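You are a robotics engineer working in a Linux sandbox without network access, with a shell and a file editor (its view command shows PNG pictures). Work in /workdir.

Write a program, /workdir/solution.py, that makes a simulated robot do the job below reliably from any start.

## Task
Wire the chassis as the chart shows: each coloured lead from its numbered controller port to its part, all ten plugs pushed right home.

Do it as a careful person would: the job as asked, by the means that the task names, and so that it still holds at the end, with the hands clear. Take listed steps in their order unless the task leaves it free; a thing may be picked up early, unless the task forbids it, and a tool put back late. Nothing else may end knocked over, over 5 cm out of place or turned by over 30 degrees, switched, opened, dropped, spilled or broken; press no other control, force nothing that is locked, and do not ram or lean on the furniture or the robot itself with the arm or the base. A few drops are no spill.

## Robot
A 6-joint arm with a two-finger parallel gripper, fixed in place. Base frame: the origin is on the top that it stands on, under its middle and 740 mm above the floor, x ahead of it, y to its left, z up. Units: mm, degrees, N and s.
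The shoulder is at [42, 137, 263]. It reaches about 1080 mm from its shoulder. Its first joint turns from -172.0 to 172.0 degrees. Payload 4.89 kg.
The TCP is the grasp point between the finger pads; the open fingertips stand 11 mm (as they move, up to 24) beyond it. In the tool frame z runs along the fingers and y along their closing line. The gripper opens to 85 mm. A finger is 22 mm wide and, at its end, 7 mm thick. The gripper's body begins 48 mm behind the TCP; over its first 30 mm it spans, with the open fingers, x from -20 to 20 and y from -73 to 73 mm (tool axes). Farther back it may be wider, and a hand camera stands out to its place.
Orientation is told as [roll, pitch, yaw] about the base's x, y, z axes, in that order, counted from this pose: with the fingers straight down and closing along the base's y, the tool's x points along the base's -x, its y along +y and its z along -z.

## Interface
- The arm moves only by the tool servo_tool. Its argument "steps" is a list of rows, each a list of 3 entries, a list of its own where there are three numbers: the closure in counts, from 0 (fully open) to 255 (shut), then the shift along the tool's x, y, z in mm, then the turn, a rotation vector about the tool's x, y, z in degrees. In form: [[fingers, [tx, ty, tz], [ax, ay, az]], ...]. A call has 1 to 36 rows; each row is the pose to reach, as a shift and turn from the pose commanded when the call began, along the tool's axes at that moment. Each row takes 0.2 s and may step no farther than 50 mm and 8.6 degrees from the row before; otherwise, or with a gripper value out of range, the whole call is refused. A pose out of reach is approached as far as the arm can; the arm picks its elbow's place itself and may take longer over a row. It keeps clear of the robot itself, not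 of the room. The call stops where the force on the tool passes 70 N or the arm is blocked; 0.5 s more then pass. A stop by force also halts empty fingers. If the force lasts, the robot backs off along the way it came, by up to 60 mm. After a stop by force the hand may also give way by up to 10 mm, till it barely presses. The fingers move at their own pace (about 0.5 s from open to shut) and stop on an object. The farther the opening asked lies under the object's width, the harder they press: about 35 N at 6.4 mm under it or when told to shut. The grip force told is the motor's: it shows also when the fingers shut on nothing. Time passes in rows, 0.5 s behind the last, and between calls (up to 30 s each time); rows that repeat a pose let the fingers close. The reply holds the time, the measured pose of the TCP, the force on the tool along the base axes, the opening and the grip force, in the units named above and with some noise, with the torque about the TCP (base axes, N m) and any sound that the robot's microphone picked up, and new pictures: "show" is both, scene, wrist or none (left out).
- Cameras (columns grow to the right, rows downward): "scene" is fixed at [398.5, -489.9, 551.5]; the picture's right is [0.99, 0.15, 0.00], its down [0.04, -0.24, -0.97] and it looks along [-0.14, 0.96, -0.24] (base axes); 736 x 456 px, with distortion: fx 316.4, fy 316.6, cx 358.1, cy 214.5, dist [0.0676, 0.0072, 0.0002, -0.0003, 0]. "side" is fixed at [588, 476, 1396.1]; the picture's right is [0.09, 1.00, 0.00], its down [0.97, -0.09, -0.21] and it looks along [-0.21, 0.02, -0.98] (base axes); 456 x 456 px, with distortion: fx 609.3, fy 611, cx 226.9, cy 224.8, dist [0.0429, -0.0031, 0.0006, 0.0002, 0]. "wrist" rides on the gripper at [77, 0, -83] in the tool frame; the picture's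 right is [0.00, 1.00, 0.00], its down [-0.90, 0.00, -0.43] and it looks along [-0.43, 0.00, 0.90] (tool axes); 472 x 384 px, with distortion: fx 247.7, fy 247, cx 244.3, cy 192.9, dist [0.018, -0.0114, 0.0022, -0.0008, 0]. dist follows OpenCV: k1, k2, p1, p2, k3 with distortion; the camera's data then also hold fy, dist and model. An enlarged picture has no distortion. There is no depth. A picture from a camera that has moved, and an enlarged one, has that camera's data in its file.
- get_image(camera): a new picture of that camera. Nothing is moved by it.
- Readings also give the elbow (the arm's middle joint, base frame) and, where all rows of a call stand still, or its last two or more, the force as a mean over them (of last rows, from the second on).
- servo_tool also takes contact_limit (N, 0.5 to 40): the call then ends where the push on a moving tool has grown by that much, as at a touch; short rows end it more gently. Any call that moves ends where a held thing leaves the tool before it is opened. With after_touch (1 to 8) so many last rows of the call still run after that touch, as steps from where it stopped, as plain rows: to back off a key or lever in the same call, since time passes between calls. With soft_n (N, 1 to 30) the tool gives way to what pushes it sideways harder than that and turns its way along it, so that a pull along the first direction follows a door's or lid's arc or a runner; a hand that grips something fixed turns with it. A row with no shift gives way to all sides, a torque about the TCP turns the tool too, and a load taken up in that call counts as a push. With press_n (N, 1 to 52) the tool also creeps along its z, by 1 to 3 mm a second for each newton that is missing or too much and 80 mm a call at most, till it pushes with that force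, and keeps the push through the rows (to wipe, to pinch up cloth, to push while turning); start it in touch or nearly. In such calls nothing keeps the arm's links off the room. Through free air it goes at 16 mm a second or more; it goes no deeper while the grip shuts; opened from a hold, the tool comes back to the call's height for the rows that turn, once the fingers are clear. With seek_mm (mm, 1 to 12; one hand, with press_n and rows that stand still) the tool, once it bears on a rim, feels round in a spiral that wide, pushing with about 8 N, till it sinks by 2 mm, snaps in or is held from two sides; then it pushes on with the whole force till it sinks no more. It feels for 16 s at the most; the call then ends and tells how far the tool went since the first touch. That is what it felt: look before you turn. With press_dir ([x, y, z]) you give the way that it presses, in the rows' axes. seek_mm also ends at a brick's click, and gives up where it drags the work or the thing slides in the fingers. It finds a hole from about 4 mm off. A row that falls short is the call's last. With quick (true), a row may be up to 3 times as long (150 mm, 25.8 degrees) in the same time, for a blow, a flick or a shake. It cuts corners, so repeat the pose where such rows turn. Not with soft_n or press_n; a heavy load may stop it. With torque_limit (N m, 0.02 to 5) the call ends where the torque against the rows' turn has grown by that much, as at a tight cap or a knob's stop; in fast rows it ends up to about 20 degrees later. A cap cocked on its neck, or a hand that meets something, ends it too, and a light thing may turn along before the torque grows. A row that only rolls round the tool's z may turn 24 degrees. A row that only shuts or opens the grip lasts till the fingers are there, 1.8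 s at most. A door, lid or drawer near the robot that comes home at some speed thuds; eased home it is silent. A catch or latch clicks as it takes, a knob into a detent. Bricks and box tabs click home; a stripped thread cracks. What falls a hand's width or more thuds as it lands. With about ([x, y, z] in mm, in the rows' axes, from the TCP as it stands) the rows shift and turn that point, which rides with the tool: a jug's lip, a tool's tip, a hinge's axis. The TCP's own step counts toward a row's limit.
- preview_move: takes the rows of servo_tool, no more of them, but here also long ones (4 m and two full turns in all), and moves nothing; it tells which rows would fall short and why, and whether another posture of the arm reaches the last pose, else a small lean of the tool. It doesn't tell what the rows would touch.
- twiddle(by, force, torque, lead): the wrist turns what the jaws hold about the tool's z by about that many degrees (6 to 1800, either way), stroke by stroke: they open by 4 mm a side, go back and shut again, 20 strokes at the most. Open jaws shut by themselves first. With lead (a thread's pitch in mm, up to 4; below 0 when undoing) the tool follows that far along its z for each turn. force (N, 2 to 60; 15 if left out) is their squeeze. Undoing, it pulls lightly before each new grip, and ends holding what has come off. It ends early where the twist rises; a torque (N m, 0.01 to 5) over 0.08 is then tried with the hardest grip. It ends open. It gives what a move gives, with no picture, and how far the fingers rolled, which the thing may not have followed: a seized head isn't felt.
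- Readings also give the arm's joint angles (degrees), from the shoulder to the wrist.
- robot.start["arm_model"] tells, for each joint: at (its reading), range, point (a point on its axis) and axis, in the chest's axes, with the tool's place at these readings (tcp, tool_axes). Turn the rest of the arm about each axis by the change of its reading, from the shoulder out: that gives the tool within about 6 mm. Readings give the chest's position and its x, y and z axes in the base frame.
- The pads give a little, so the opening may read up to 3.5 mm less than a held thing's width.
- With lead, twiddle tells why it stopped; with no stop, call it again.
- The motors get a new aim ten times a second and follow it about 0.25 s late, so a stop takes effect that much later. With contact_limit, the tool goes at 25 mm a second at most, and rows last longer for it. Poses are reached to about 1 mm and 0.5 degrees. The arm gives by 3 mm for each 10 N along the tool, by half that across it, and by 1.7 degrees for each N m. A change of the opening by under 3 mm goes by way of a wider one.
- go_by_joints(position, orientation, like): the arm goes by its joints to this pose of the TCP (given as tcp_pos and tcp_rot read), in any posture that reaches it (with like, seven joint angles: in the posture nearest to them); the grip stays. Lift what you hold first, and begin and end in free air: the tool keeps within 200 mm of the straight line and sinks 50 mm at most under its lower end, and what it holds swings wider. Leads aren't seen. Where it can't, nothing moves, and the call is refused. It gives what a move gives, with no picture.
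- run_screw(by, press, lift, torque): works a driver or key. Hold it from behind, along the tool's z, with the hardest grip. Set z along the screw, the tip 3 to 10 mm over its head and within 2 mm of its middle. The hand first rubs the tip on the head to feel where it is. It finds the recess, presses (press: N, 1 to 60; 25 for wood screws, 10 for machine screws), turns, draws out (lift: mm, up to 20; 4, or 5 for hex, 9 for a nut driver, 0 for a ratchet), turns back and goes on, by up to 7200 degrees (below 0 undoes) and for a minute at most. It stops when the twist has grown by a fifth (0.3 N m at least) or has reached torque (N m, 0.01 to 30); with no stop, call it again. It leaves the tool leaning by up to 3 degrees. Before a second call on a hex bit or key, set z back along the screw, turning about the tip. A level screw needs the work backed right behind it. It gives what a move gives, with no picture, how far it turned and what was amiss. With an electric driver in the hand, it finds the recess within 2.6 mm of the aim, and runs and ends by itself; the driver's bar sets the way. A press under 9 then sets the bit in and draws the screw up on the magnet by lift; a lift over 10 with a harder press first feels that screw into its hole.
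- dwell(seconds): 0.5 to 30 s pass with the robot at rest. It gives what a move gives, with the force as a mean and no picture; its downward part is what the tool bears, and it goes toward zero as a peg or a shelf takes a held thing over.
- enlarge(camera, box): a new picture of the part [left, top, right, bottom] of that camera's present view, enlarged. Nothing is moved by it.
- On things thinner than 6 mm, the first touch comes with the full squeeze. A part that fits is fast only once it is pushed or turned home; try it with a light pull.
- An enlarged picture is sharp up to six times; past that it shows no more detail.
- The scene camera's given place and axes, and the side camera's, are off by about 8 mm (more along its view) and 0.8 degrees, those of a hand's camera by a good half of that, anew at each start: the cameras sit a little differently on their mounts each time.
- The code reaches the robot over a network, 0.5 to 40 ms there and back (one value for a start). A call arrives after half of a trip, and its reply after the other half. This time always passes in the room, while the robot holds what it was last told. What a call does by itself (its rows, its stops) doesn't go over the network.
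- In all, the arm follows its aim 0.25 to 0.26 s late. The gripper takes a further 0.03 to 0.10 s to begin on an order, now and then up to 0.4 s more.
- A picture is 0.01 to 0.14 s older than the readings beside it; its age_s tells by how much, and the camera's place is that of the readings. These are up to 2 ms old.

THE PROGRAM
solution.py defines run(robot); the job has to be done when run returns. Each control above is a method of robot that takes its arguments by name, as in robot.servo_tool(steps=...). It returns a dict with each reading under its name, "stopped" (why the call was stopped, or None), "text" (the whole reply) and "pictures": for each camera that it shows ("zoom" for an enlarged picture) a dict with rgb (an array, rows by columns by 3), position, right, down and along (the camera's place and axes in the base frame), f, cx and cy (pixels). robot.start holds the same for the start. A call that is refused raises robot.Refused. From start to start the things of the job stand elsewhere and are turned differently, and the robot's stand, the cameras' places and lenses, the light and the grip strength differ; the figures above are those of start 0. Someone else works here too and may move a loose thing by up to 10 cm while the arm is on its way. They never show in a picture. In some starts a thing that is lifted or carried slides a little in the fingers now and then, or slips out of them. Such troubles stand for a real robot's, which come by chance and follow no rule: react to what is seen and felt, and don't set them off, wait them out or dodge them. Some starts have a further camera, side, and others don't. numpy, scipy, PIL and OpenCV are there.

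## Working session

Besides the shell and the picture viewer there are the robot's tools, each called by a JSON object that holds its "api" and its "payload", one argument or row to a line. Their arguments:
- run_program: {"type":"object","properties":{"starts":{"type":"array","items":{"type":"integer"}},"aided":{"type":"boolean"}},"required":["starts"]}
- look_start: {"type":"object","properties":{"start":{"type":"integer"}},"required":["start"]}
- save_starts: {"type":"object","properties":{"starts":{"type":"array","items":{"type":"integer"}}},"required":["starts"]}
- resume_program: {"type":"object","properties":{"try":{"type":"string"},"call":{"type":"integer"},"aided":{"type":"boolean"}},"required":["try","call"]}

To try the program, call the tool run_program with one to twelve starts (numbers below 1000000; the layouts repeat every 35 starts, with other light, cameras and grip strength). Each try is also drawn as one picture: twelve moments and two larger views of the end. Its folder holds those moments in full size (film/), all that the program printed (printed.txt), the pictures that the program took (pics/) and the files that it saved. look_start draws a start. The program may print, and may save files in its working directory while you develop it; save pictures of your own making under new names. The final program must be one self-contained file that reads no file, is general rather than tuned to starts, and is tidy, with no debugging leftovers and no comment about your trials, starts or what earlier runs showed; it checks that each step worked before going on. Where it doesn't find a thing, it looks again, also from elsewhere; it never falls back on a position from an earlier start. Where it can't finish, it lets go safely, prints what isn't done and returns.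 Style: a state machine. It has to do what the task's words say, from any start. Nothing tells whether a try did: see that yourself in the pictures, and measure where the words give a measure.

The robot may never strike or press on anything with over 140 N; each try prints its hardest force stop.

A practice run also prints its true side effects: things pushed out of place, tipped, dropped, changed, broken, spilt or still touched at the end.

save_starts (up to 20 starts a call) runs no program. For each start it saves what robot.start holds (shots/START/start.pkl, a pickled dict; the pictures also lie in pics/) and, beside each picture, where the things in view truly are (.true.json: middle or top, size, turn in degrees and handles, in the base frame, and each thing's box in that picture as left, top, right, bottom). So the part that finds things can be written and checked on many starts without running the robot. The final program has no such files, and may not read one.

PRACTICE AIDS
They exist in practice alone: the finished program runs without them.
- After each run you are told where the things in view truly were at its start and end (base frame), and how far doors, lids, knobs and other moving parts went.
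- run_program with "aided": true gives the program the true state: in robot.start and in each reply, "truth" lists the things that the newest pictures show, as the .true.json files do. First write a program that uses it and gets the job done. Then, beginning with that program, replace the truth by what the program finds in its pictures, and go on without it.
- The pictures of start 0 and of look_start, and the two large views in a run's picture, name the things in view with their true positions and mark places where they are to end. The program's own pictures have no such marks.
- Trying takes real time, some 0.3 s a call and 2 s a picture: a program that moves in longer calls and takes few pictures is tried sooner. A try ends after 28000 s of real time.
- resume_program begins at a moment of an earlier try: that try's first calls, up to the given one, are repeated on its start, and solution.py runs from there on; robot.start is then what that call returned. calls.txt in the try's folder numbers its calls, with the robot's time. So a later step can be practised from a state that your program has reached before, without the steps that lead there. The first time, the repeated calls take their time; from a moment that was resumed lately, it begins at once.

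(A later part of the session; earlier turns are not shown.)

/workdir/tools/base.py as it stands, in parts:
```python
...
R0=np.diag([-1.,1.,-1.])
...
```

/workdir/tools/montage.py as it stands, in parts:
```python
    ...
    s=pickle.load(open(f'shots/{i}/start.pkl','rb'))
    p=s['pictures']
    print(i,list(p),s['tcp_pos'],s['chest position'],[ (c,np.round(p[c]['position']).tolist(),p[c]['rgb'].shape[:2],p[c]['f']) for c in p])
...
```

{"api": "run_program", "payload": {
  "starts": [0]
}}

```text
start 0: the program ran to its end; ended at 19 s after 26 calls; force stops 0; side effects: none; picture: runs/005_start0/film.png
truly, at the start (base frame, mm): yellow lead middle [416.0, 686.0, 3.0]; yellow plug middle [329.0, 658.0, 7.0], turned 85.0 degrees; yellow plug middle [334.0, 728.0, 7.0], turned 85.0 degrees; black lead middle [445.0, 373.0, 3.0]; black plug middle [329.0, 375.0, 7.0], turned 61.0 degrees; black plug middle [383.0, 471.0, 7.0], turned 61.0 degrees; red lead middle [386.0, 528.0, 3.0]; red plug middle [278.0, 460.0, 7.0], turned 92.0 degrees; red plug middle [272.0, 620.0, 7.0], turned 92.0 degrees; white lead middle [427.0, 197.0, 3.0]; white plug middle [349.0, 145.0, 7.0], turned 102.0 degrees; white plug middle [333.0, 213.0, 7.0], turned 102.0 degrees; blue lead middle [383.0, 866.0, 3.0]; blue plug middle [298.0, 805.0, 7.0], turned 103.0 degrees; blue plug middle [281.0, 884.0, 7.0], turned 103.0 degrees
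truly, at the end (base frame, mm): yellow lead middle [416.0, 686.0, 3.0]; yellow plug middle [329.0, 658.0, 7.0], turned 85.0 degrees; yellow plug middle [334.0, 728.0, 7.0], turned 85.0 degrees; black lead middle [445.0, 373.0, 3.0]; black plug middle [329.0, 375.0, 7.0], turned 61.0 degrees; black plug middle [383.0, 471.0, 7.0], turned 61.0 degrees; red lead middle [386.0, 528.0, 3.0]; red plug middle [278.0, 460.0, 7.0], turned 92.0 degrees; red plug middle [272.0, 620.0, 7.0], turned 92.0 degrees; white lead middle [427.0, 197.0, 3.0]; white plug middle [349.0, 145.0, 7.0], turned 102.0 degrees; white plug middle [333.0, 213.0, 7.0], turned 102.0 degrees; blue lead middle [383.0, 866.0, 3.0]; blue plug middle [298.0, 805.0, 7.0], turned 103.0 degrees; blue plug middle [281.0, 884.0, 7.0], turned 103.0 degrees; wiring chart middle [-83.0, 567.0, 133.0], turned 90.0 degrees
tion: [-0.1, -0.0, 262.9]
chest axes: [[1.0, 0.0, 0.0], [0.0, 1.0, 0.0], [0.0, 0.0, 1.0]]
time: 13.3
tcp_pos: [271.7, 329.8, 91.8]
tcp_rot: [0.4, -44.8, 179.8]
force: [-1.1, 0.8, 0.8]
torque: [0.0, 0.02, 0.05]
grip_width: 85.3
grasp_force: 0.2
joint angles: [25.5, 25.3, 0.0, 118.6, 102.0, 72.5, -161.2]
elbow: [223.1, 85.1, 645.5]
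joints allow a turn about the tool's z of: [330.0, -10.0]
chest position: [-0.1, -0.0, 262.9]
chest axes: [[1.0, 0.0, 0.0], [0.0, 1.0, 0.0], [0.0, 0.0, 1.0]]
time: 14.4
tcp_pos: [271.9, 419.8, 90.6]
tcp_rot: [0.3, -44.8, 179.7]
force: [0.5, -0.1, -0.8]
torque: [0.0, -0.02, 0.0]
grip_width: 85.3
grasp_force: 0.1
joint angles: [34.1, 31.5, 0.0, 108.3, 100.3, 66.9, -154.2]
elbow: [241.4, 131.7, 626.2]
joints allow a turn about the tool's z of: [330.0, -20.0]
chest position: [-0.1, -0.0, 262.9]
chest axes: [[1.0, 0.0, 0.0], [0.0, 1.0, 0.0], [0.0, 0.0, 1.0]]
time: 15.6
tcp_pos: [270.3, 510.2, 89.3]
tcp_rot: [0.3, -44.8, 179.8]
force: [0.5, -0.8, 0.4]
torque: [0.03, -0.04, 0.0]
grip_width: 85.3
grasp_force: 0.2
joint angles: [41.1, 38.4, 0.0, 96.3, 97.8, 62.5, -148.1]
elbow: [253.1, 178.7, 596.1]
joints allow a turn about the tool's z of: [320.0, -20.0]
chest position: [-0.1, -0.0, 262.9]
chest axes: [[1.0, 0.0, 0.0], [0.0, 1.0, 0.0], [0.0, 0.0, 1.0]]
time: 16.9
tcp_pos: [270.4, 599.8, 89.6]
tcp_rot: [0.2, -44.8, 179.7]
force: [-0.1, -0.8, 0.8]
torque: [-0.05, 0.02, -0.06]
grip_width: 85.3
grasp_force: 0.2
joint angles: [46.7, 46.0, 0.0, 81.9, 93.6, 59.1, -142.9]
elbow: [263.0, 226.0, 557.8]
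joints allow a turn about the tool's z of: [310.0, -30.0]
chest position: [-0.1, -0.0, 262.9]
chest axes: [[1.0, 0.0001, 0.0], [-0.0001, 1.0, 0.0], [0.0, 0.0, 1.0]]
time: 18.1
tcp_pos: [270.4, 691.5, 88.5]
tcp_rot: [0.3, -44.8, 179.7]
force: [0.9, 0.4, -0.5]
torque: [0.03, 0.01, 0.0]
grip_width: 85.3
grasp_force: 0.1
joint angles: [51.4, 55.6, 0.0, 63.4, 87.1, 56.7, -138.2]
elbow: [275.5, 279.6, 502.9]
joints allow a turn about the tool's z of: [310.0, -30.0]
chest position: [-0.1, -0.0, 262.9]
chest axes: [[1.0, 0.0, 0.0], [0.0, 1.0, 0.0], [0.0, 0.0, 1.0]]
time: 19.2
tcp_pos: [270.1, 779.5, 86.9]
tcp_rot: [0.3, -44.7, 179.7]
force: [0.0, 0.6, 0.1]
torque: [0.02, 0.0, -0.01]
grip_width: 85.3
grasp_force: 0.1
joint angles: [55.1, 68.3, 0.0, 38.3, 77.0, 54.8, -134.3]
elbow: [279.8, 328.9, 421.1]
joints allow a turn about the tool's z of: [310.0, -40.0]
chest position: [-0.1, -0.0, 262.9]
chest axes: [[1.0, 0.0, 0.0], [0.0, 1.0, 0.0], [0.0, 0.0, 1.0]]
```

View /workdir/runs/004_start0/film.png

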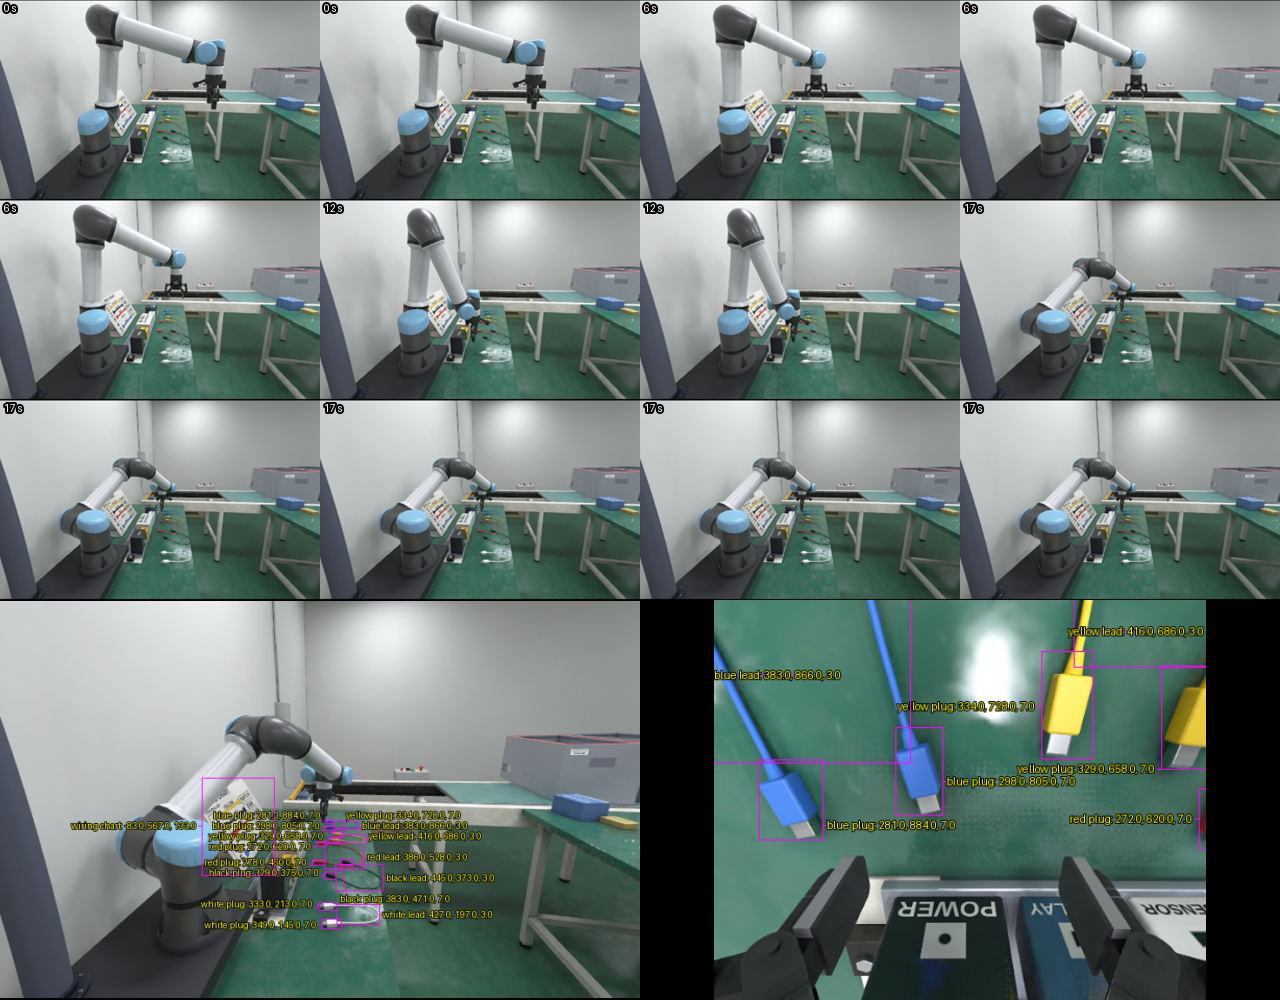

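```bash
cd /workdir; python3 - <<'E'
import pickle,cv2,numpy as np
o=pickle.load(open('runs/005_start0/out.pkl','rb'))
ims=[]
for tag,r,l in o:
    p=list(r['pictures'].values())[0]
    t=np.zeros((384,472,3),np.uint8); im=p['rgb'][::-1,::-1]; t[:im.shape[0],:im.shape[1]]=im
    cv2.putText(t,tag,(3,14),0,.5,(255,255,0),1); ims.append(t)
ims=[ims[0]]+ims[1::2]+ims[2::2]+[ims[0]*0]
cv2.imwrite('view/m.png',np.vstack([np.hstack(ims[k:k+4]) for k in range(0,16,4)])[...,::-1])
E
```

```text
(no output)
```

View /workdir/view/m.png

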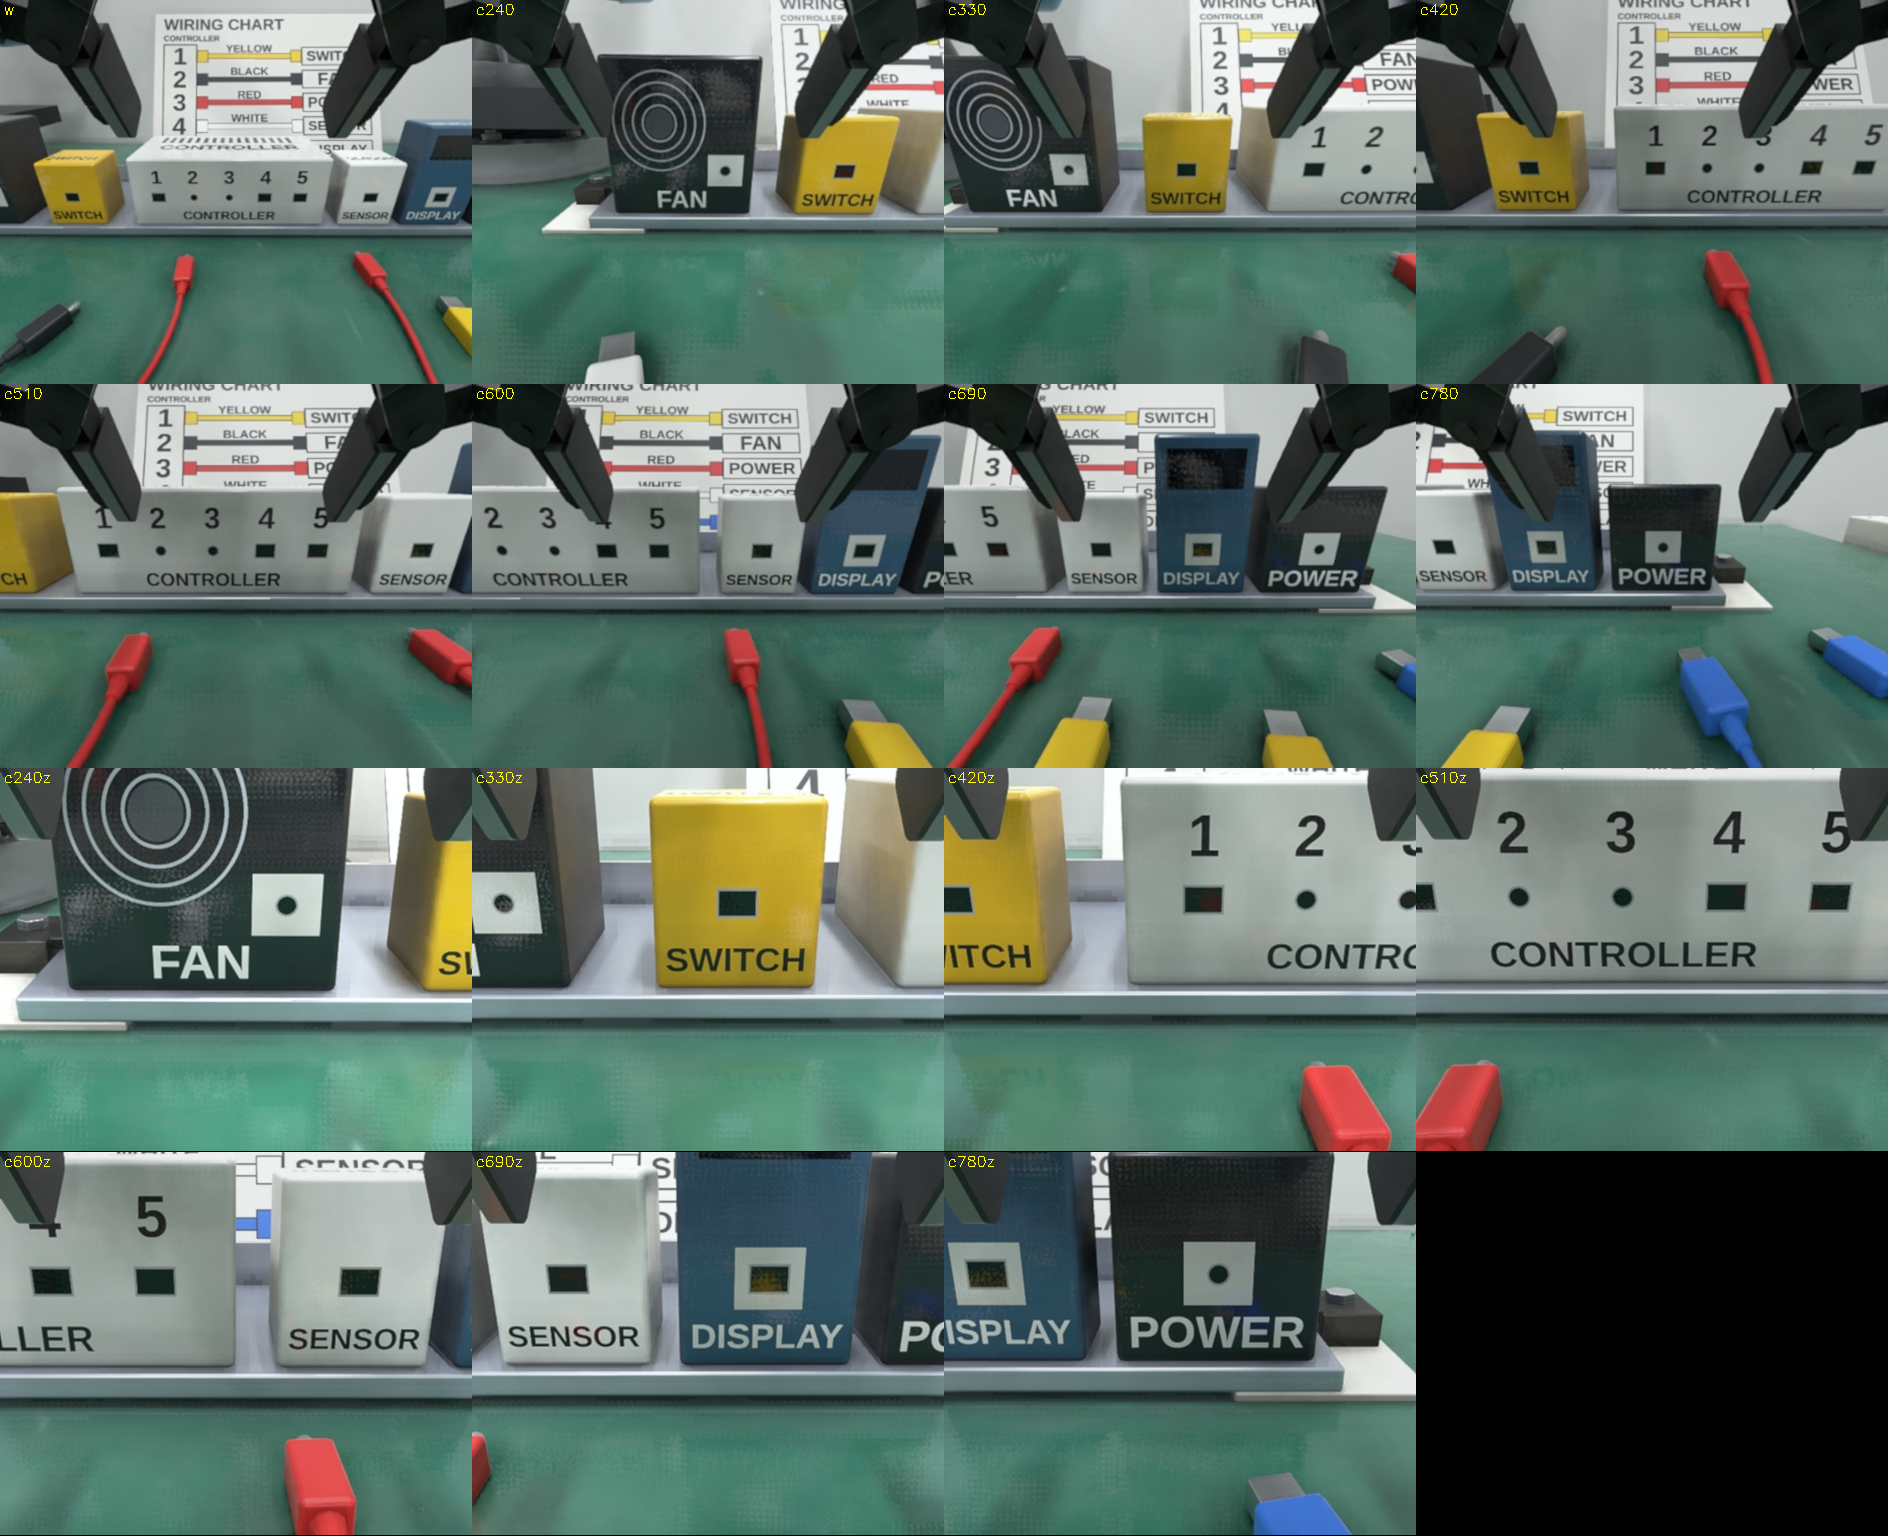

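```bash
cd /workdir; cat > tools/geo.py <<'E'
import numpy as np, cv2, pickle
from scipy.spatial.transform import Rotation as Rot
from scipy.optimize import least_squares
class View:
    def __init__(s,p):
        s.rgb=p['rgb']; s.p0=np.array(p['position'],float)
        M=np.array([p['right'],p['down'],p['along']],float).T
        u,_,vt=np.linalg.svd(M); s.R0=u@vt
        s.K=np.array([[p['f'],0,p['cx']],[0,p.get('fy',p['f']),p['cy']],[0,0,1.]])
        s.dist=np.array(p.get('dist',np.zeros(5)),float); s.set(np.zeros(6))
    def set(s,d):
        s.p=s.p0+s.R0@d[:3]; s.R=s.R0@Rot.from_rotvec(d[3:6],degrees=True).as_matrix(); return s
    def proj(s,P):
        q=(np.atleast_2d(P)-s.p)@s.R
        x,y=q[:,0]/q[:,2],q[:,1]/q[:,2]; r=x*x+y*y; k1,k2,p1,p2,k3=s.dist
        g=1+k1*r+k2*r*r+k3*r**3
        return np.c_[(x*g+2*p1*x*y+p2*(r+2*x*x))*s.K[0,0]+s.K[0,2],(y*g+p1*(r+2*y*y)+2*p2*x*y)*s.K[1,1]+s.K[1,2]]
    def rays(s,uv):
        n=cv2.undistortPoints(np.asarray(uv,float).reshape(-1,1,2),s.K,s.dist).reshape(-1,2)
        return np.c_[n,np.ones(len(n))]@s.R.T
    def hit(s,uv,n,c):
        r=s.rays(uv); return s.p+r*((c-s.p@n)/(r@n))[:,None]
E
cat > tools/t1.py <<'E'
import sys; sys.path.insert(0,'tools')
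from geo import *
o=pickle.load(open('runs/005_start0/out.pkl','rb'))
V=[View(list(r['pictures'].values())[0]) for t,r,l in o]
ims=[]
for v in V:
    g=v.rgb.max(2).astype(np.float32)
    k=int(v.K[0,0]/247*9)*2+1
    cl=cv2.morphologyEx(g,cv2.MORPH_CLOSE,np.ones((k,k)))
    m=((g<.55*cl)&(cl>90)).astype(np.uint8)
    n,lab,st,ce=cv2.connectedComponentsWithStats(m)
    out=[]
    for i in range(1,n):
        a=st[i,4]
        if a<12: continue
        pts=np.argwhere(lab==i)[:,::-1]; h=cv2.convexHull(pts); mm=np.zeros_like(m); cv2.fillConvexPoly(mm,h,1)
        if a/mm.sum()>.88 and .6<st[i,2]/st[i,3]<2.2:
            P=v.hit(ce[i],np.array([1.,0,0]),190)[0]
            if 25<P[2]<55: out.append((np.round(P[1:],1).tolist(),st[i,2:4].tolist()))
    print(sorted(out))
E
python3 tools/t1.py
```

```text
[([322.5, 41.4], [13, 8]), ([419.9, 40.8], [13, 7]), ([459.9, 40.8], [6, 5]), ([500.0, 40.7], [6, 5]), ([540.0, 40.2], [13, 8]), ([580.3, 40.1], [14, 8]), ([659.6, 39.9], [15, 8]), ([738.1, 40.0], [15, 7])]
[([260.2, 44.9], [9, 8]), ([355.6, 44.6], [21, 13])]
[([259.9, 45.1], [19, 19])]
[([245.6, 45.5], [9, 8]), ([340.7, 45.3], [19, 12]), ([442.8, 45.3], [20, 13]), ([484.7, 45.0], [9, 9])]
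[([245.5, 45.8], [19, 17]), ([340.5, 45.6], [37, 25]), ([378.0, 46.6], [8, 5])]
[([326.6, 45.7], [20, 12]), ([428.5, 45.5], [19, 12]), ([470.3, 45.2], [9, 9]), ([512.1, 45.1], [9, 8]), ([553.7, 44.9], [21, 12]), ([595.6, 45.0], [22, 13])]
[([328.6, 45.9], [29, 25]), ([428.3, 45.8], [37, 25]), ([470.0, 45.5], [19, 18]), ([511.5, 45.4], [17, 18])]
[([414.1, 46.0], [21, 13]), ([455.7, 45.7], [9, 8]), ([497.5, 45.7], [10, 8]), ([539.2, 45.6], [19, 13]), ([580.9, 45.7], [20, 13]), ([663.4, 45.3], [22, 13])]
[([417.7, 45.8], [20, 25]), ([455.5, 46.0], [20, 18]), ([497.2, 45.9], [19, 18]), ([538.9, 45.7], [39, 25]), ([580.6, 45.7], [40, 25])]
[([441.6, 46.0], [10, 9]), ([483.3, 45.9], [9, 9]), ([524.9, 45.8], [20, 12]), ([566.6, 45.7], [19, 12]), ([648.8, 45.2], [20, 13]), ([730.0, 45.2], [21, 12])]
[([524.8, 46.1], [41, 25]), ([566.4, 46.0], [39, 25]), ([648.6, 45.7], [40, 26])]
[([513.7, 45.8], [12, 13]), ([552.2, 46.2], [21, 13]), ([634.4, 46.2], [20, 13]), ([715.3, 45.6], [19, 12]), ([808.3, 45.3], [9, 9])]
[([634.3, 46.3], [40, 26]), ([715.2, 45.9], [39, 25]), ([742.0, 25.2], [9, 8])]
[([620.7, 46.2], [22, 14]), ([701.6, 46.1], [20, 13]), ([794.1, 45.9], [9, 9])]
[([701.5, 46.5], [40, 25]), ([793.9, 46.2], [19, 19])]
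```

```bash
cd /workdir; cat > tools/t1.py <<'E'
import sys; sys.path.insert(0,'tools')
from geo import *
o=pickle.load(open('runs/005_start0/out.pkl','rb'))
V=[View(list(r['pictures'].values())[0]) for t,r,l in o]
Y=np.array([257,339,434,469,504,539,574,643,712,790.])
obs=[]
for j,v in enumerate(V):
    g=v.rgb.max(2).astype(np.float32)
    k=int(v.K[0,0]/247*9)*2+1
    cl=cv2.morphologyEx(g,cv2.MORPH_CLOSE,np.ones((k,k)))
    m=((g<.55*cl)&(cl>90)).astype(np.uint8)
    n,lab,st,ce=cv2.connectedComponentsWithStats(m)
    out=[]
    for i in range(1,n):
        a=st[i,4]
        if a<12 or st[i,0]==0 or st[i,0]+st[i,2]>=472: continue
        pts=np.argwhere(lab==i)[:,::-1]; h=cv2.convexHull(pts); mm=np.zeros_like(m); cv2.fillConvexPoly(mm,h,1)
        if a/mm.sum()>.88 and .6<st[i,2]/st[i,3]<2.2:
            P=v.hit(ce[i],np.array([1.,0,0]),218)[0]
            q=np.argmin(abs(Y-P[1]))
            if 48<P[2]<62 and abs(Y[q]-P[1])<12: obs.append((j,q,ce[i],st[i,2:4])); out.append(np.round(P,1).tolist())
    print(sorted(out))
def res(x):
    return np.concatenate([V[j].set(np.r_[0,0,0,x[30:33]]).proj(x[3*q:3*q+3])[0]-c for j,q,c,_ in obs]+[x[30:]/.5*.1])
x=least_squares(res,np.r_[np.c_[Y*0+218,Y,Y*0+55].ravel(),0,0,0]); print(np.round(x.x[:30].reshape(-1,3),2),x.x[30:],x.fun.std())
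print(np.diff(x.x[1:30:3]))
for (j,q,c,s),r in zip(obs,x.fun[:-3].reshape(-1,2)):
    d=(x.x[3*q:3*q+3]-V[j].p)@V[j].R[:,2]
    if V[j].K[0,0]>300: print(j,q,np.round(r,2),np.round(s*d/V[j].K[0,0],1))
E
python3 tools/t1.py
```

```text
[[218.0, 341.9, 55.1], [218.0, 428.6, 54.6], [218.0, 464.1, 54.6], [218.0, 499.8, 54.4], [218.0, 535.3, 54.0], [218.0, 571.2, 53.9], [218.0, 641.7, 53.7], [218.0, 711.4, 53.9]]
[[218.0, 257.0, 52.4], [218.0, 338.4, 52.2]]
[[218.0, 256.7, 52.7]]
[[218.0, 257.6, 52.9], [218.0, 339.0, 52.8], [218.0, 426.4, 52.8], [218.0, 462.2, 52.5]]
[[218.0, 257.5, 53.2], [218.0, 338.8, 53.0]]
[[218.0, 339.8, 52.9], [218.0, 427.1, 52.8], [218.0, 462.9, 52.5], [218.0, 498.6, 52.4], [218.0, 534.3, 52.2], [218.0, 570.2, 52.3]]
[[218.0, 426.9, 53.0], [218.0, 462.6, 52.8]]
[[218.0, 427.8, 53.1], [218.0, 463.4, 52.8], [218.0, 499.1, 52.8], [218.0, 534.8, 52.7], [218.0, 570.5, 52.8], [218.0, 641.0, 52.4]]
[[218.0, 463.2, 53.1], [218.0, 498.8, 53.0], [218.0, 534.5, 52.8], [218.0, 570.2, 52.8]]
[[218.0, 464.3, 53.1], [218.0, 500.0, 53.0], [218.0, 535.5, 52.9], [218.0, 571.2, 52.8], [218.0, 641.5, 52.4], [218.0, 711.0, 52.4]]
[[218.0, 535.4, 53.1], [218.0, 571.0, 53.1], [218.0, 641.3, 52.8]]
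[[218.0, 572.2, 53.1], [218.0, 642.4, 53.1], [218.0, 711.7, 52.6], [218.0, 791.2, 52.4]]
[[218.0, 642.4, 53.2], [218.0, 711.6, 52.9]]
[[218.0, 643.5, 52.9], [218.0, 712.7, 52.8], [218.0, 791.8, 52.7]]
[[218.0, 712.6, 53.1], [218.0, 791.6, 52.9]]
[[217.55 255.73  50.54]
 [216.95 337.8   50.46]
 [216.99 425.88  50.56]
 [217.26 461.72  50.54]
 [217.33 497.76  50.57]
 [217.14 533.65  50.53]
 [216.98 569.6   50.55]
 [216.89 640.62  50.52]
 [216.82 710.66  50.49]
 [216.71 790.66  50.48]] [ 0.68274529  0.35159587 -0.21418402] 0.253675807570583
[82.07293926 88.07490863 35.84324253 36.04012675 35.88494774 35.94877898
 71.02361287 70.04392624 79.9965677 ]
2 0 [-0.18  0.11] [6.6 6.6]
4 1 [-0.11 -0.44] [13.   8.8]
4 0 [-0.08 -0.39] [6.7 6. ]
6 2 [-0.   -0.15] [13.   8.8]
6 3 [ 0.08 -0.09] [6.6 6.3]
8 6 [-0.3  -0.11] [13.8  8.7]
8 5 [-0.16 -0.21] [13.5  8.7]
8 4 [-0.31 -0.28] [6.6 6.2]
8 3 [-0.09 -0.27] [6.9 6.2]
10 7 [-0.12 -0.11] [13.9  9. ]
10 6 [ 0.   -0.24] [13.6  8.7]
10 5 [-0.15 -0.21] [14.2  8.7]
12 8 [ 0.08 -0.16] [13.5  8.7]
12 7 [ 0.12 -0.44] [13.9  9. ]
14 8 [-0.12 -0.15] [13.8  8.6]
14 9 [-0.09 -0.3 ] [6.6 6.6]
```

```bash
cd /workdir; cat > tools/base.py <<'E'
import numpy as np, cv2, pickle, time
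from scipy.spatial.transform import Rotation as Rot
from scipy.optimize import least_squares
np.set_printoptions(precision=2,suppress=True,linewidth=160)
R0=np.diag([-1.,1.,-1.])
def rpy2R(rpy): return Rot.from_euler('xyz',rpy,degrees=True).as_matrix()@R0
def toolR(yaw=0,tilt=0,roll=0):
    return (Rot.from_euler('z',yaw,degrees=True)*Rot.from_euler('x',roll,degrees=True)*Rot.from_euler('y',tilt,degrees=True)).as_matrix()@np.diag([1.,-1,-1])
class Arm:
    def __init__(s,robot,g=0):
        s.r=robot; s.take(robot.start); s.g=g
    def take(s,r):
        s.last=r; s.p=np.array(r['tcp_pos'],float); s.R=rpy2R(r['tcp_rot']); return r
    def goto(s,p,R=None,g=None,step=40,ang=8,show='none',hold=0,**kw):
        if g is not None: s.g=g
        if R is None: R=s.R; rv=np.zeros(3)
        else: rv=Rot.from_matrix(s.R.T@R).as_rotvec(degrees=True)
        p=np.array(p,float); d=s.R.T@(p-s.p)
        n=int(max(1,np.ceil(np.linalg.norm(d)/step),np.ceil(np.linalg.norm(rv)/ang)))
        rows=[[s.g,(d*k/n).tolist(),(rv*k/n).tolist()] for k in range(1,n+1)]
        rows+=[rows[-1]]*hold
        return s.take(s.r.servo_tool(steps=rows,show=show,**kw))
    def grip(s,g,n=1):
        s.g=g; return s.take(s.r.servo_tool(steps=[[g,[0,0,0],[0,0,0]]]*n,show='none'))
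    def st(s,tag=''):
        r=s.last; print(tag,r['time'],r['tcp_pos'],r['tcp_rot'],'F',r['force'],'T',r['torque'],'w',r['grip_width'],r['grasp_force'],r['stopped'],[l for l in r['text'].split('\n') if not l.startswith(('time','tcp','force:','torque','gri','gra','joint','elbow','chest'))])
E
cat tools/base.py > solution.py; cat >> solution.py <<'E'
def run(robot):
    a=Arm(robot); out=[]
    def shot(tag,zoom=None,full=True):
        if full: r=robot.get_image(camera='wrist'); out.append((tag,r,a.last))
        for z in zoom or []:
            r=robot.enlarge(camera='wrist',box=z); out.append((tag+'z',r,a.last))
    r=a.goto([400,400,300],rpy2R([0,0,0]))
    r=a.goto([400,400,300],rpy2R([0,0,90]))
    r=a.goto([400,400,300],rpy2R([0,0,180]))
    r=a.goto([330,500,150],toolR(0,40)); shot('w')
    for p,y,t,ro in [([270,500,90],0,45,0),([270,560,90],35,45,0),([270,440,90],-35,45,0),([270,500,70],0,15,0),([280,500,100],0,35,30),([280,500,100],0,35,-30),([250,500,75],0,25,0)]:
        a.goto(p,toolR(y,t,ro),hold=1); a.st(); shot('c',[[126,110,362,302]])
    a.goto([290,550,80],toolR(0,0))
    for g in (0,100,150,170,190,200,210,230,255):
        a.grip(g); a.st(g)
        if g in (0,170,200,255): shot('g%d'%g,[[166,192,322,319]])
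    for t in (0,15,25):
        for g in (255,200,160):
            a.goto([290,550,32],toolR(0,t),g=g); 
            a.goto([290,550,10],step=1,contact_limit=3); a.st(f'touch {t} {g}')
    a.goto([290,550,100])
    pickle.dump(out,open('out.pkl','wb'))
E
```

```text
(no output)
```

{"api": "run_program", "payload": {
  "starts": [0],
  "aided": true
}}

```text
start 0: the program ran to its end; ended at 66 s after 63 calls; force stops 0; side effects: none; picture: runs/006_start0/film.png
truly, at the start (base frame, mm): yellow lead middle [416.0, 686.0, 3.0]; yellow plug middle [329.0, 658.0, 7.0], turned 85.0 degrees; yellow plug middle [334.0, 728.0, 7.0], turned 85.0 degrees; black lead middle [445.0, 373.0, 3.0]; black plug middle [329.0, 375.0, 7.0], turned 61.0 degrees; black plug middle [383.0, 471.0, 7.0], turned 61.0 degrees; red lead middle [386.0, 528.0, 3.0]; red plug middle [278.0, 460.0, 7.0], turned 92.0 degrees; red plug middle [272.0, 620.0, 7.0], turned 92.0 degrees; white lead middle [427.0, 197.0, 3.0]; white plug middle [349.0, 145.0, 7.0], turned 102.0 degrees; white plug middle [333.0, 213.0, 7.0], turned 102.0 degrees; blue lead middle [383.0, 866.0, 3.0]; blue plug middle [298.0, 805.0, 7.0], turned 103.0 degrees; blue plug middle [281.0, 884.0, 7.0], turned 103.0 degrees
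truly, at the end (base frame, mm): yellow lead middle [416.0, 686.0, 3.0]; yellow plug middle [329.0, 658.0, 7.0], turned 85.0 degrees; yellow plug middle [334.0, 728.0, 7.0], turned 85.0 degrees; black lead middle [445.0, 373.0, 3.0]; black plug middle [329.0, 375.0, 7.0], turned 61.0 degrees; black plug middle [383.0, 471.0, 7.0], turned 61.0 degrees; red lead middle [386.0, 528.0, 3.0]; red plug middle [278.0, 460.0, 7.0], turned 92.0 degrees; red plug middle [272.0, 620.0, 7.0], turned 92.0 degrees; white lead middle [427.0, 197.0, 3.0]; white plug middle [349.0, 145.0, 7.0], turned 102.0 degrees; white plug middle [333.0, 213.0, 7.0], turned 102.0 degrees; blue lead middle [383.0, 866.0, 3.0]; blue plug middle [298.0, 805.0, 7.0], turned 103.0 degrees; blue plug middle [281.0, 884.0, 7.0], turned 103.0 degrees; wiring chart middle [-83.0, 567.0, 133.0], turned 90.0 degrees
the tool got"]
touch 15 255 47.9 [289.7, 550.1, 26.0] [0.0, -15.2, -179.8] F [0.8, 0.7, 0.2] T [-0.02, 0.0, 0.02] w 0.0 27.7 stopped in row 9: the force on the tool changed by as much as was asked; the commanded pose now lies on the row's line, as far along as the tool got ["stopped in row 9: the force on the tool changed by as much as was asked; the commanded pose now lies on the row's line, as far along as the tool got"]
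touch 15 200 51.2 [289.9, 549.5, 26.1] [-0.1, -14.7, -179.8] F [-0.3, -0.6, 0.1] T [-0.02, 0.0, -0.01] w 17.7 0.3 stopped in row 8: the force on the tool changed by as much as was asked; the commanded pose now lies on the row's line, as far along as the tool got ["stopped in row 8: the force on the tool changed by as much as was asked; the commanded pose now lies on the row's line, as far along as the tool got"]
touch 15 160 54.6 [289.9, 550.2, 25.4] [0.0, -15.2, 179.6] F [0.0, 0.1, 0.4] T [-0.01, 0.01, 0.01] w 32.1 0.1 stopped in row 8: the force on the tool changed by as much as was asked; the commanded pose now lies on the row's line, as far along as the tool got ["stopped in row 8: the force on the tool changed by as much as was asked; the commanded pose now lies on the row's line, as far along as the tool got"]
touch 25 255 58.2 [290.7, 549.7, 26.3] [0.2, -24.9, -179.9] F [-0.2, -0.7, 0.4] T [0.01, 0.03, -0.02] w 0.2 28.7 stopped in row 8: the force on the tool changed by as much as was asked; the commanded pose now lies on the row's line, as far along as the tool got ["stopped in row 8: the force on the tool changed by as much as was asked; the commanded pose now lies on the row's line, as far along as the tool got"]
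touch 25 200 61.0 [290.0, 551.4, 26.5] [0.2, -24.9, -179.9] F [0.9, -0.1, 0.5] T [0.02, 0.01, -0.03] w 18.1 0.0 stopped in row 8: the force on the tool changed by as much as was asked; the commanded pose now lies on the row's line, as far along as the tool got ["stopped in row 8: the force on the tool changed by as much as was asked; the commanded pose now lies on the row's line, as far along as the tool got"]
touch 25 160 64.7 [289.9, 549.0, 25.9] [-0.3, -24.9, 179.8] F [-0.4, 0.7, -0.1] T [0.0, 0.02, -0.02] w 32.1 0.1 stopped in row 10: the force on the tool changed by as much as was asked; the commanded pose now lies on the row's line, as far along as the tool got ["stopped in row 10: the force on the tool changed by as much as was asked; the commanded pose now lies on the row's line, as far along as the tool got"]
```

```bash
cd /workdir; cut -c1-150 runs/006_start0/printed.txt; cat > tools/show.py <<'E'
import pickle,cv2,numpy as np,sys
o=pickle.load(open(sys.argv[1],'rb')); cols=int(sys.argv[2]); pre=sys.argv[3:] 
ims=[]
for k,e in enumerate(o):
    tag,r=e[:2]
    if pre and not any(tag.startswith(q) for q in pre): continue
    p=list(r['pictures'].values())[0]
    t=np.zeros((384,472,3),np.uint8); im=p['rgb'][::-1,::-1][:384,:472]; t[:im.shape[0],:im.shape[1]]=im
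    cv2.putText(t,f'{k} {tag}',(3,14),0,.5,(255,255,0),1); ims.append(t)
while len(ims)%cols: ims.append(ims[0]*0)
cv2.imwrite('view/m.png',np.vstack([np.hstack(ims[k:k+cols]) for k in range(0,len(ims),cols)])[...,::-1])
E
python3 tools/show.py runs/006_start0/out.pkl 4 cz g
```

```text
 11.6 [269.1, 501.1, 91.2] [0.0, -45.0, -180.0] F [-0.1, -0.3, 0.0] T [0.01, -0.02, 0.01] w 85.3 0.0 None []
 13.4 [272.1, 559.0, 90.5] [0.2, -45.1, -145.2] F [-1.1, 0.8, 0.8] T [0.0, 0.02, 0.05] w 85.3 0.2 None []
 15.9 [268.0, 440.6, 89.2] [0.0, -45.1, 144.8] F [0.5, -0.1, -0.7] T [0.0, -0.03, 0.0] w 85.3 0.1 None []
 17.9 [270.2, 500.9, 70.0] [-0.1, -14.7, -179.7] F [0.6, -0.8, 0.4] T [0.03, -0.03, 0.0] w 85.3 0.2 None []
 19.7 [280.8, 498.9, 99.2] [-35.3, -30.0, -161.0] F [-0.1, -0.8, 0.8] T [-0.05, 0.02, -0.06] w 85.3 0.2 None []
 22.0 [279.4, 500.1, 101.1] [35.3, -29.3, 161.0] F [0.8, -0.2, 0.1] T [-0.02, 0.03, 0.02] w 85.3 0.0 None []
 23.6 [250.1, 500.3, 74.0] [-0.3, -25.3, 179.9] F [-0.5, -0.1, 0.3] T [0.02, -0.02, -0.03] w 85.3 0.0 None []
0 25.7 [289.5, 550.4, 81.1] [0.0, 0.0, -180.0] F [-1.1, 0.4, 0.7] T [-0.05, -0.04, -0.02] w 85.3 0.0 None ['mean force: [-0.02, -0.26, 0.21]']
100 26.6 [289.5, 550.4, 81.1] [0.0, 0.0, -180.0] F [-0.2, 0.8, 0.0] T [0.01, 0.0, 0.0] w 52.0 0.1 None ['mean force: [0.19, 0.04, -0.04]']
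150 27.5 [289.5, 550.4, 81.0] [0.0, 0.0, -180.0] F [-0.3, -0.3, -0.9] T [0.03, 0.0, -0.02] w 35.2 0.0 None ['mean force: [0.24, -0.03, 0.34]']
170 28.4 [289.5, 550.4, 81.0] [0.0, 0.0, -180.0] F [0.7, -0.7, -0.6] T [0.0, -0.02, 0.01] w 28.0 0.1 None ['mean force: [-0.25, -0.08, 0.01]']
190 29.2 [289.5, 550.4, 80.9] [0.0, 0.0, -180.0] F [0.4, 0.0, 0.3] T [-0.02, -0.01, -0.01] w 22.1 0.2 None ['mean force: [-0.07, 0.05, -0.05]']
200 30.4 [289.5, 550.4, 80.9] [0.0, 0.0, -180.0] F [0.7, -0.3, 0.3] T [0.0, 0.05, -0.01] w 18.0 0.0 None ['mean force: [-0.05, 0.05, -0.15]']
210 31.7 [290.0, 550.5, 80.9] [0.0, 0.0, -180.0] F [0.2, 0.4, 0.4] T [-0.01, 0.01, 0.0] w 15.3 0.0 None ['mean force: [0.31, 0.02, 0.16]']
230 32.6 [290.0, 550.5, 80.9] [0.0, 0.0, -180.0] F [-0.1, -0.4, -1.5] T [-0.01, -0.01, 0.0] w 8.5 0.0 None ['mean force: [0.35, -0.28, -0.17]']
255 33.5 [290.0, 550.5, 80.8] [0.0, 0.0, -180.0] F [-0.5, -1.1, -0.5] T [0.01, 0.01, 0.02] w 0.0 25.0 None ['mean force: [-0.05, -0.28, 0.13]']
touch 0 255 37.0 [289.4, 550.0, 23.9] [0.0, 0.0, -180.0] F [-0.4, -0.4, 0.4] T [0.0, 0.01, 0.02] w 0.0 25.0 stopped in row 10: the force on the tool c
touch 0 200 40.6 [290.7, 550.3, 24.3] [0.0, 0.0, -180.0] F [0.2, -0.7, 0.3] T [-0.04, 0.01, -0.04] w 18.1 0.0 stopped in row 9: the force on the tool 
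touch 0 160 44.7 [290.0, 549.9, 23.4] [0.0, 0.0, -180.0] F [-0.4, -0.1, 0.1] T [0.01, 0.02, 0.01] w 31.9 0.0 stopped in row 12: the force on the tool 
touch 15 255 47.9 [289.7, 550.1, 26.0] [0.0, -15.2, -179.8] F [0.8, 0.7, 0.2] T [-0.02, 0.0, 0.02] w 0.0 27.7 stopped in row 9: the force on the tool 
touch 15 200 51.2 [289.9, 549.5, 26.1] [-0.1, -14.7, -179.8] F [-0.3, -0.6, 0.1] T [-0.02, 0.0, -0.01] w 17.7 0.3 stopped in row 8: the force on the t
touch 15 160 54.6 [289.9, 550.2, 25.4] [0.0, -15.2, 179.6] F [0.0, 0.1, 0.4] T [-0.01, 0.01, 0.01] w 32.1 0.1 stopped in row 8: the force on the tool 
touch 25 255 58.2 [290.7, 549.7, 26.3] [0.2, -24.9, -179.9] F [-0.2, -0.7, 0.4] T [0.01, 0.03, -0.02] w 0.2 28.7 stopped in row 8: the force on the to
touch 25 200 61.0 [290.0, 551.4, 26.5] [0.2, -24.9, -179.9] F [0.9, -0.1, 0.5] T [0.02, 0.01, -0.03] w 18.1 0.0 stopped in row 8: the force on the too
touch 25 160 64.7 [289.9, 549.0, 25.9] [-0.3, -24.9, 179.8] F [-0.4, 0.7, -0.1] T [0.0, 0.02, -0.02] w 32.1 0.1 stopped in row 10: the force on the to
```

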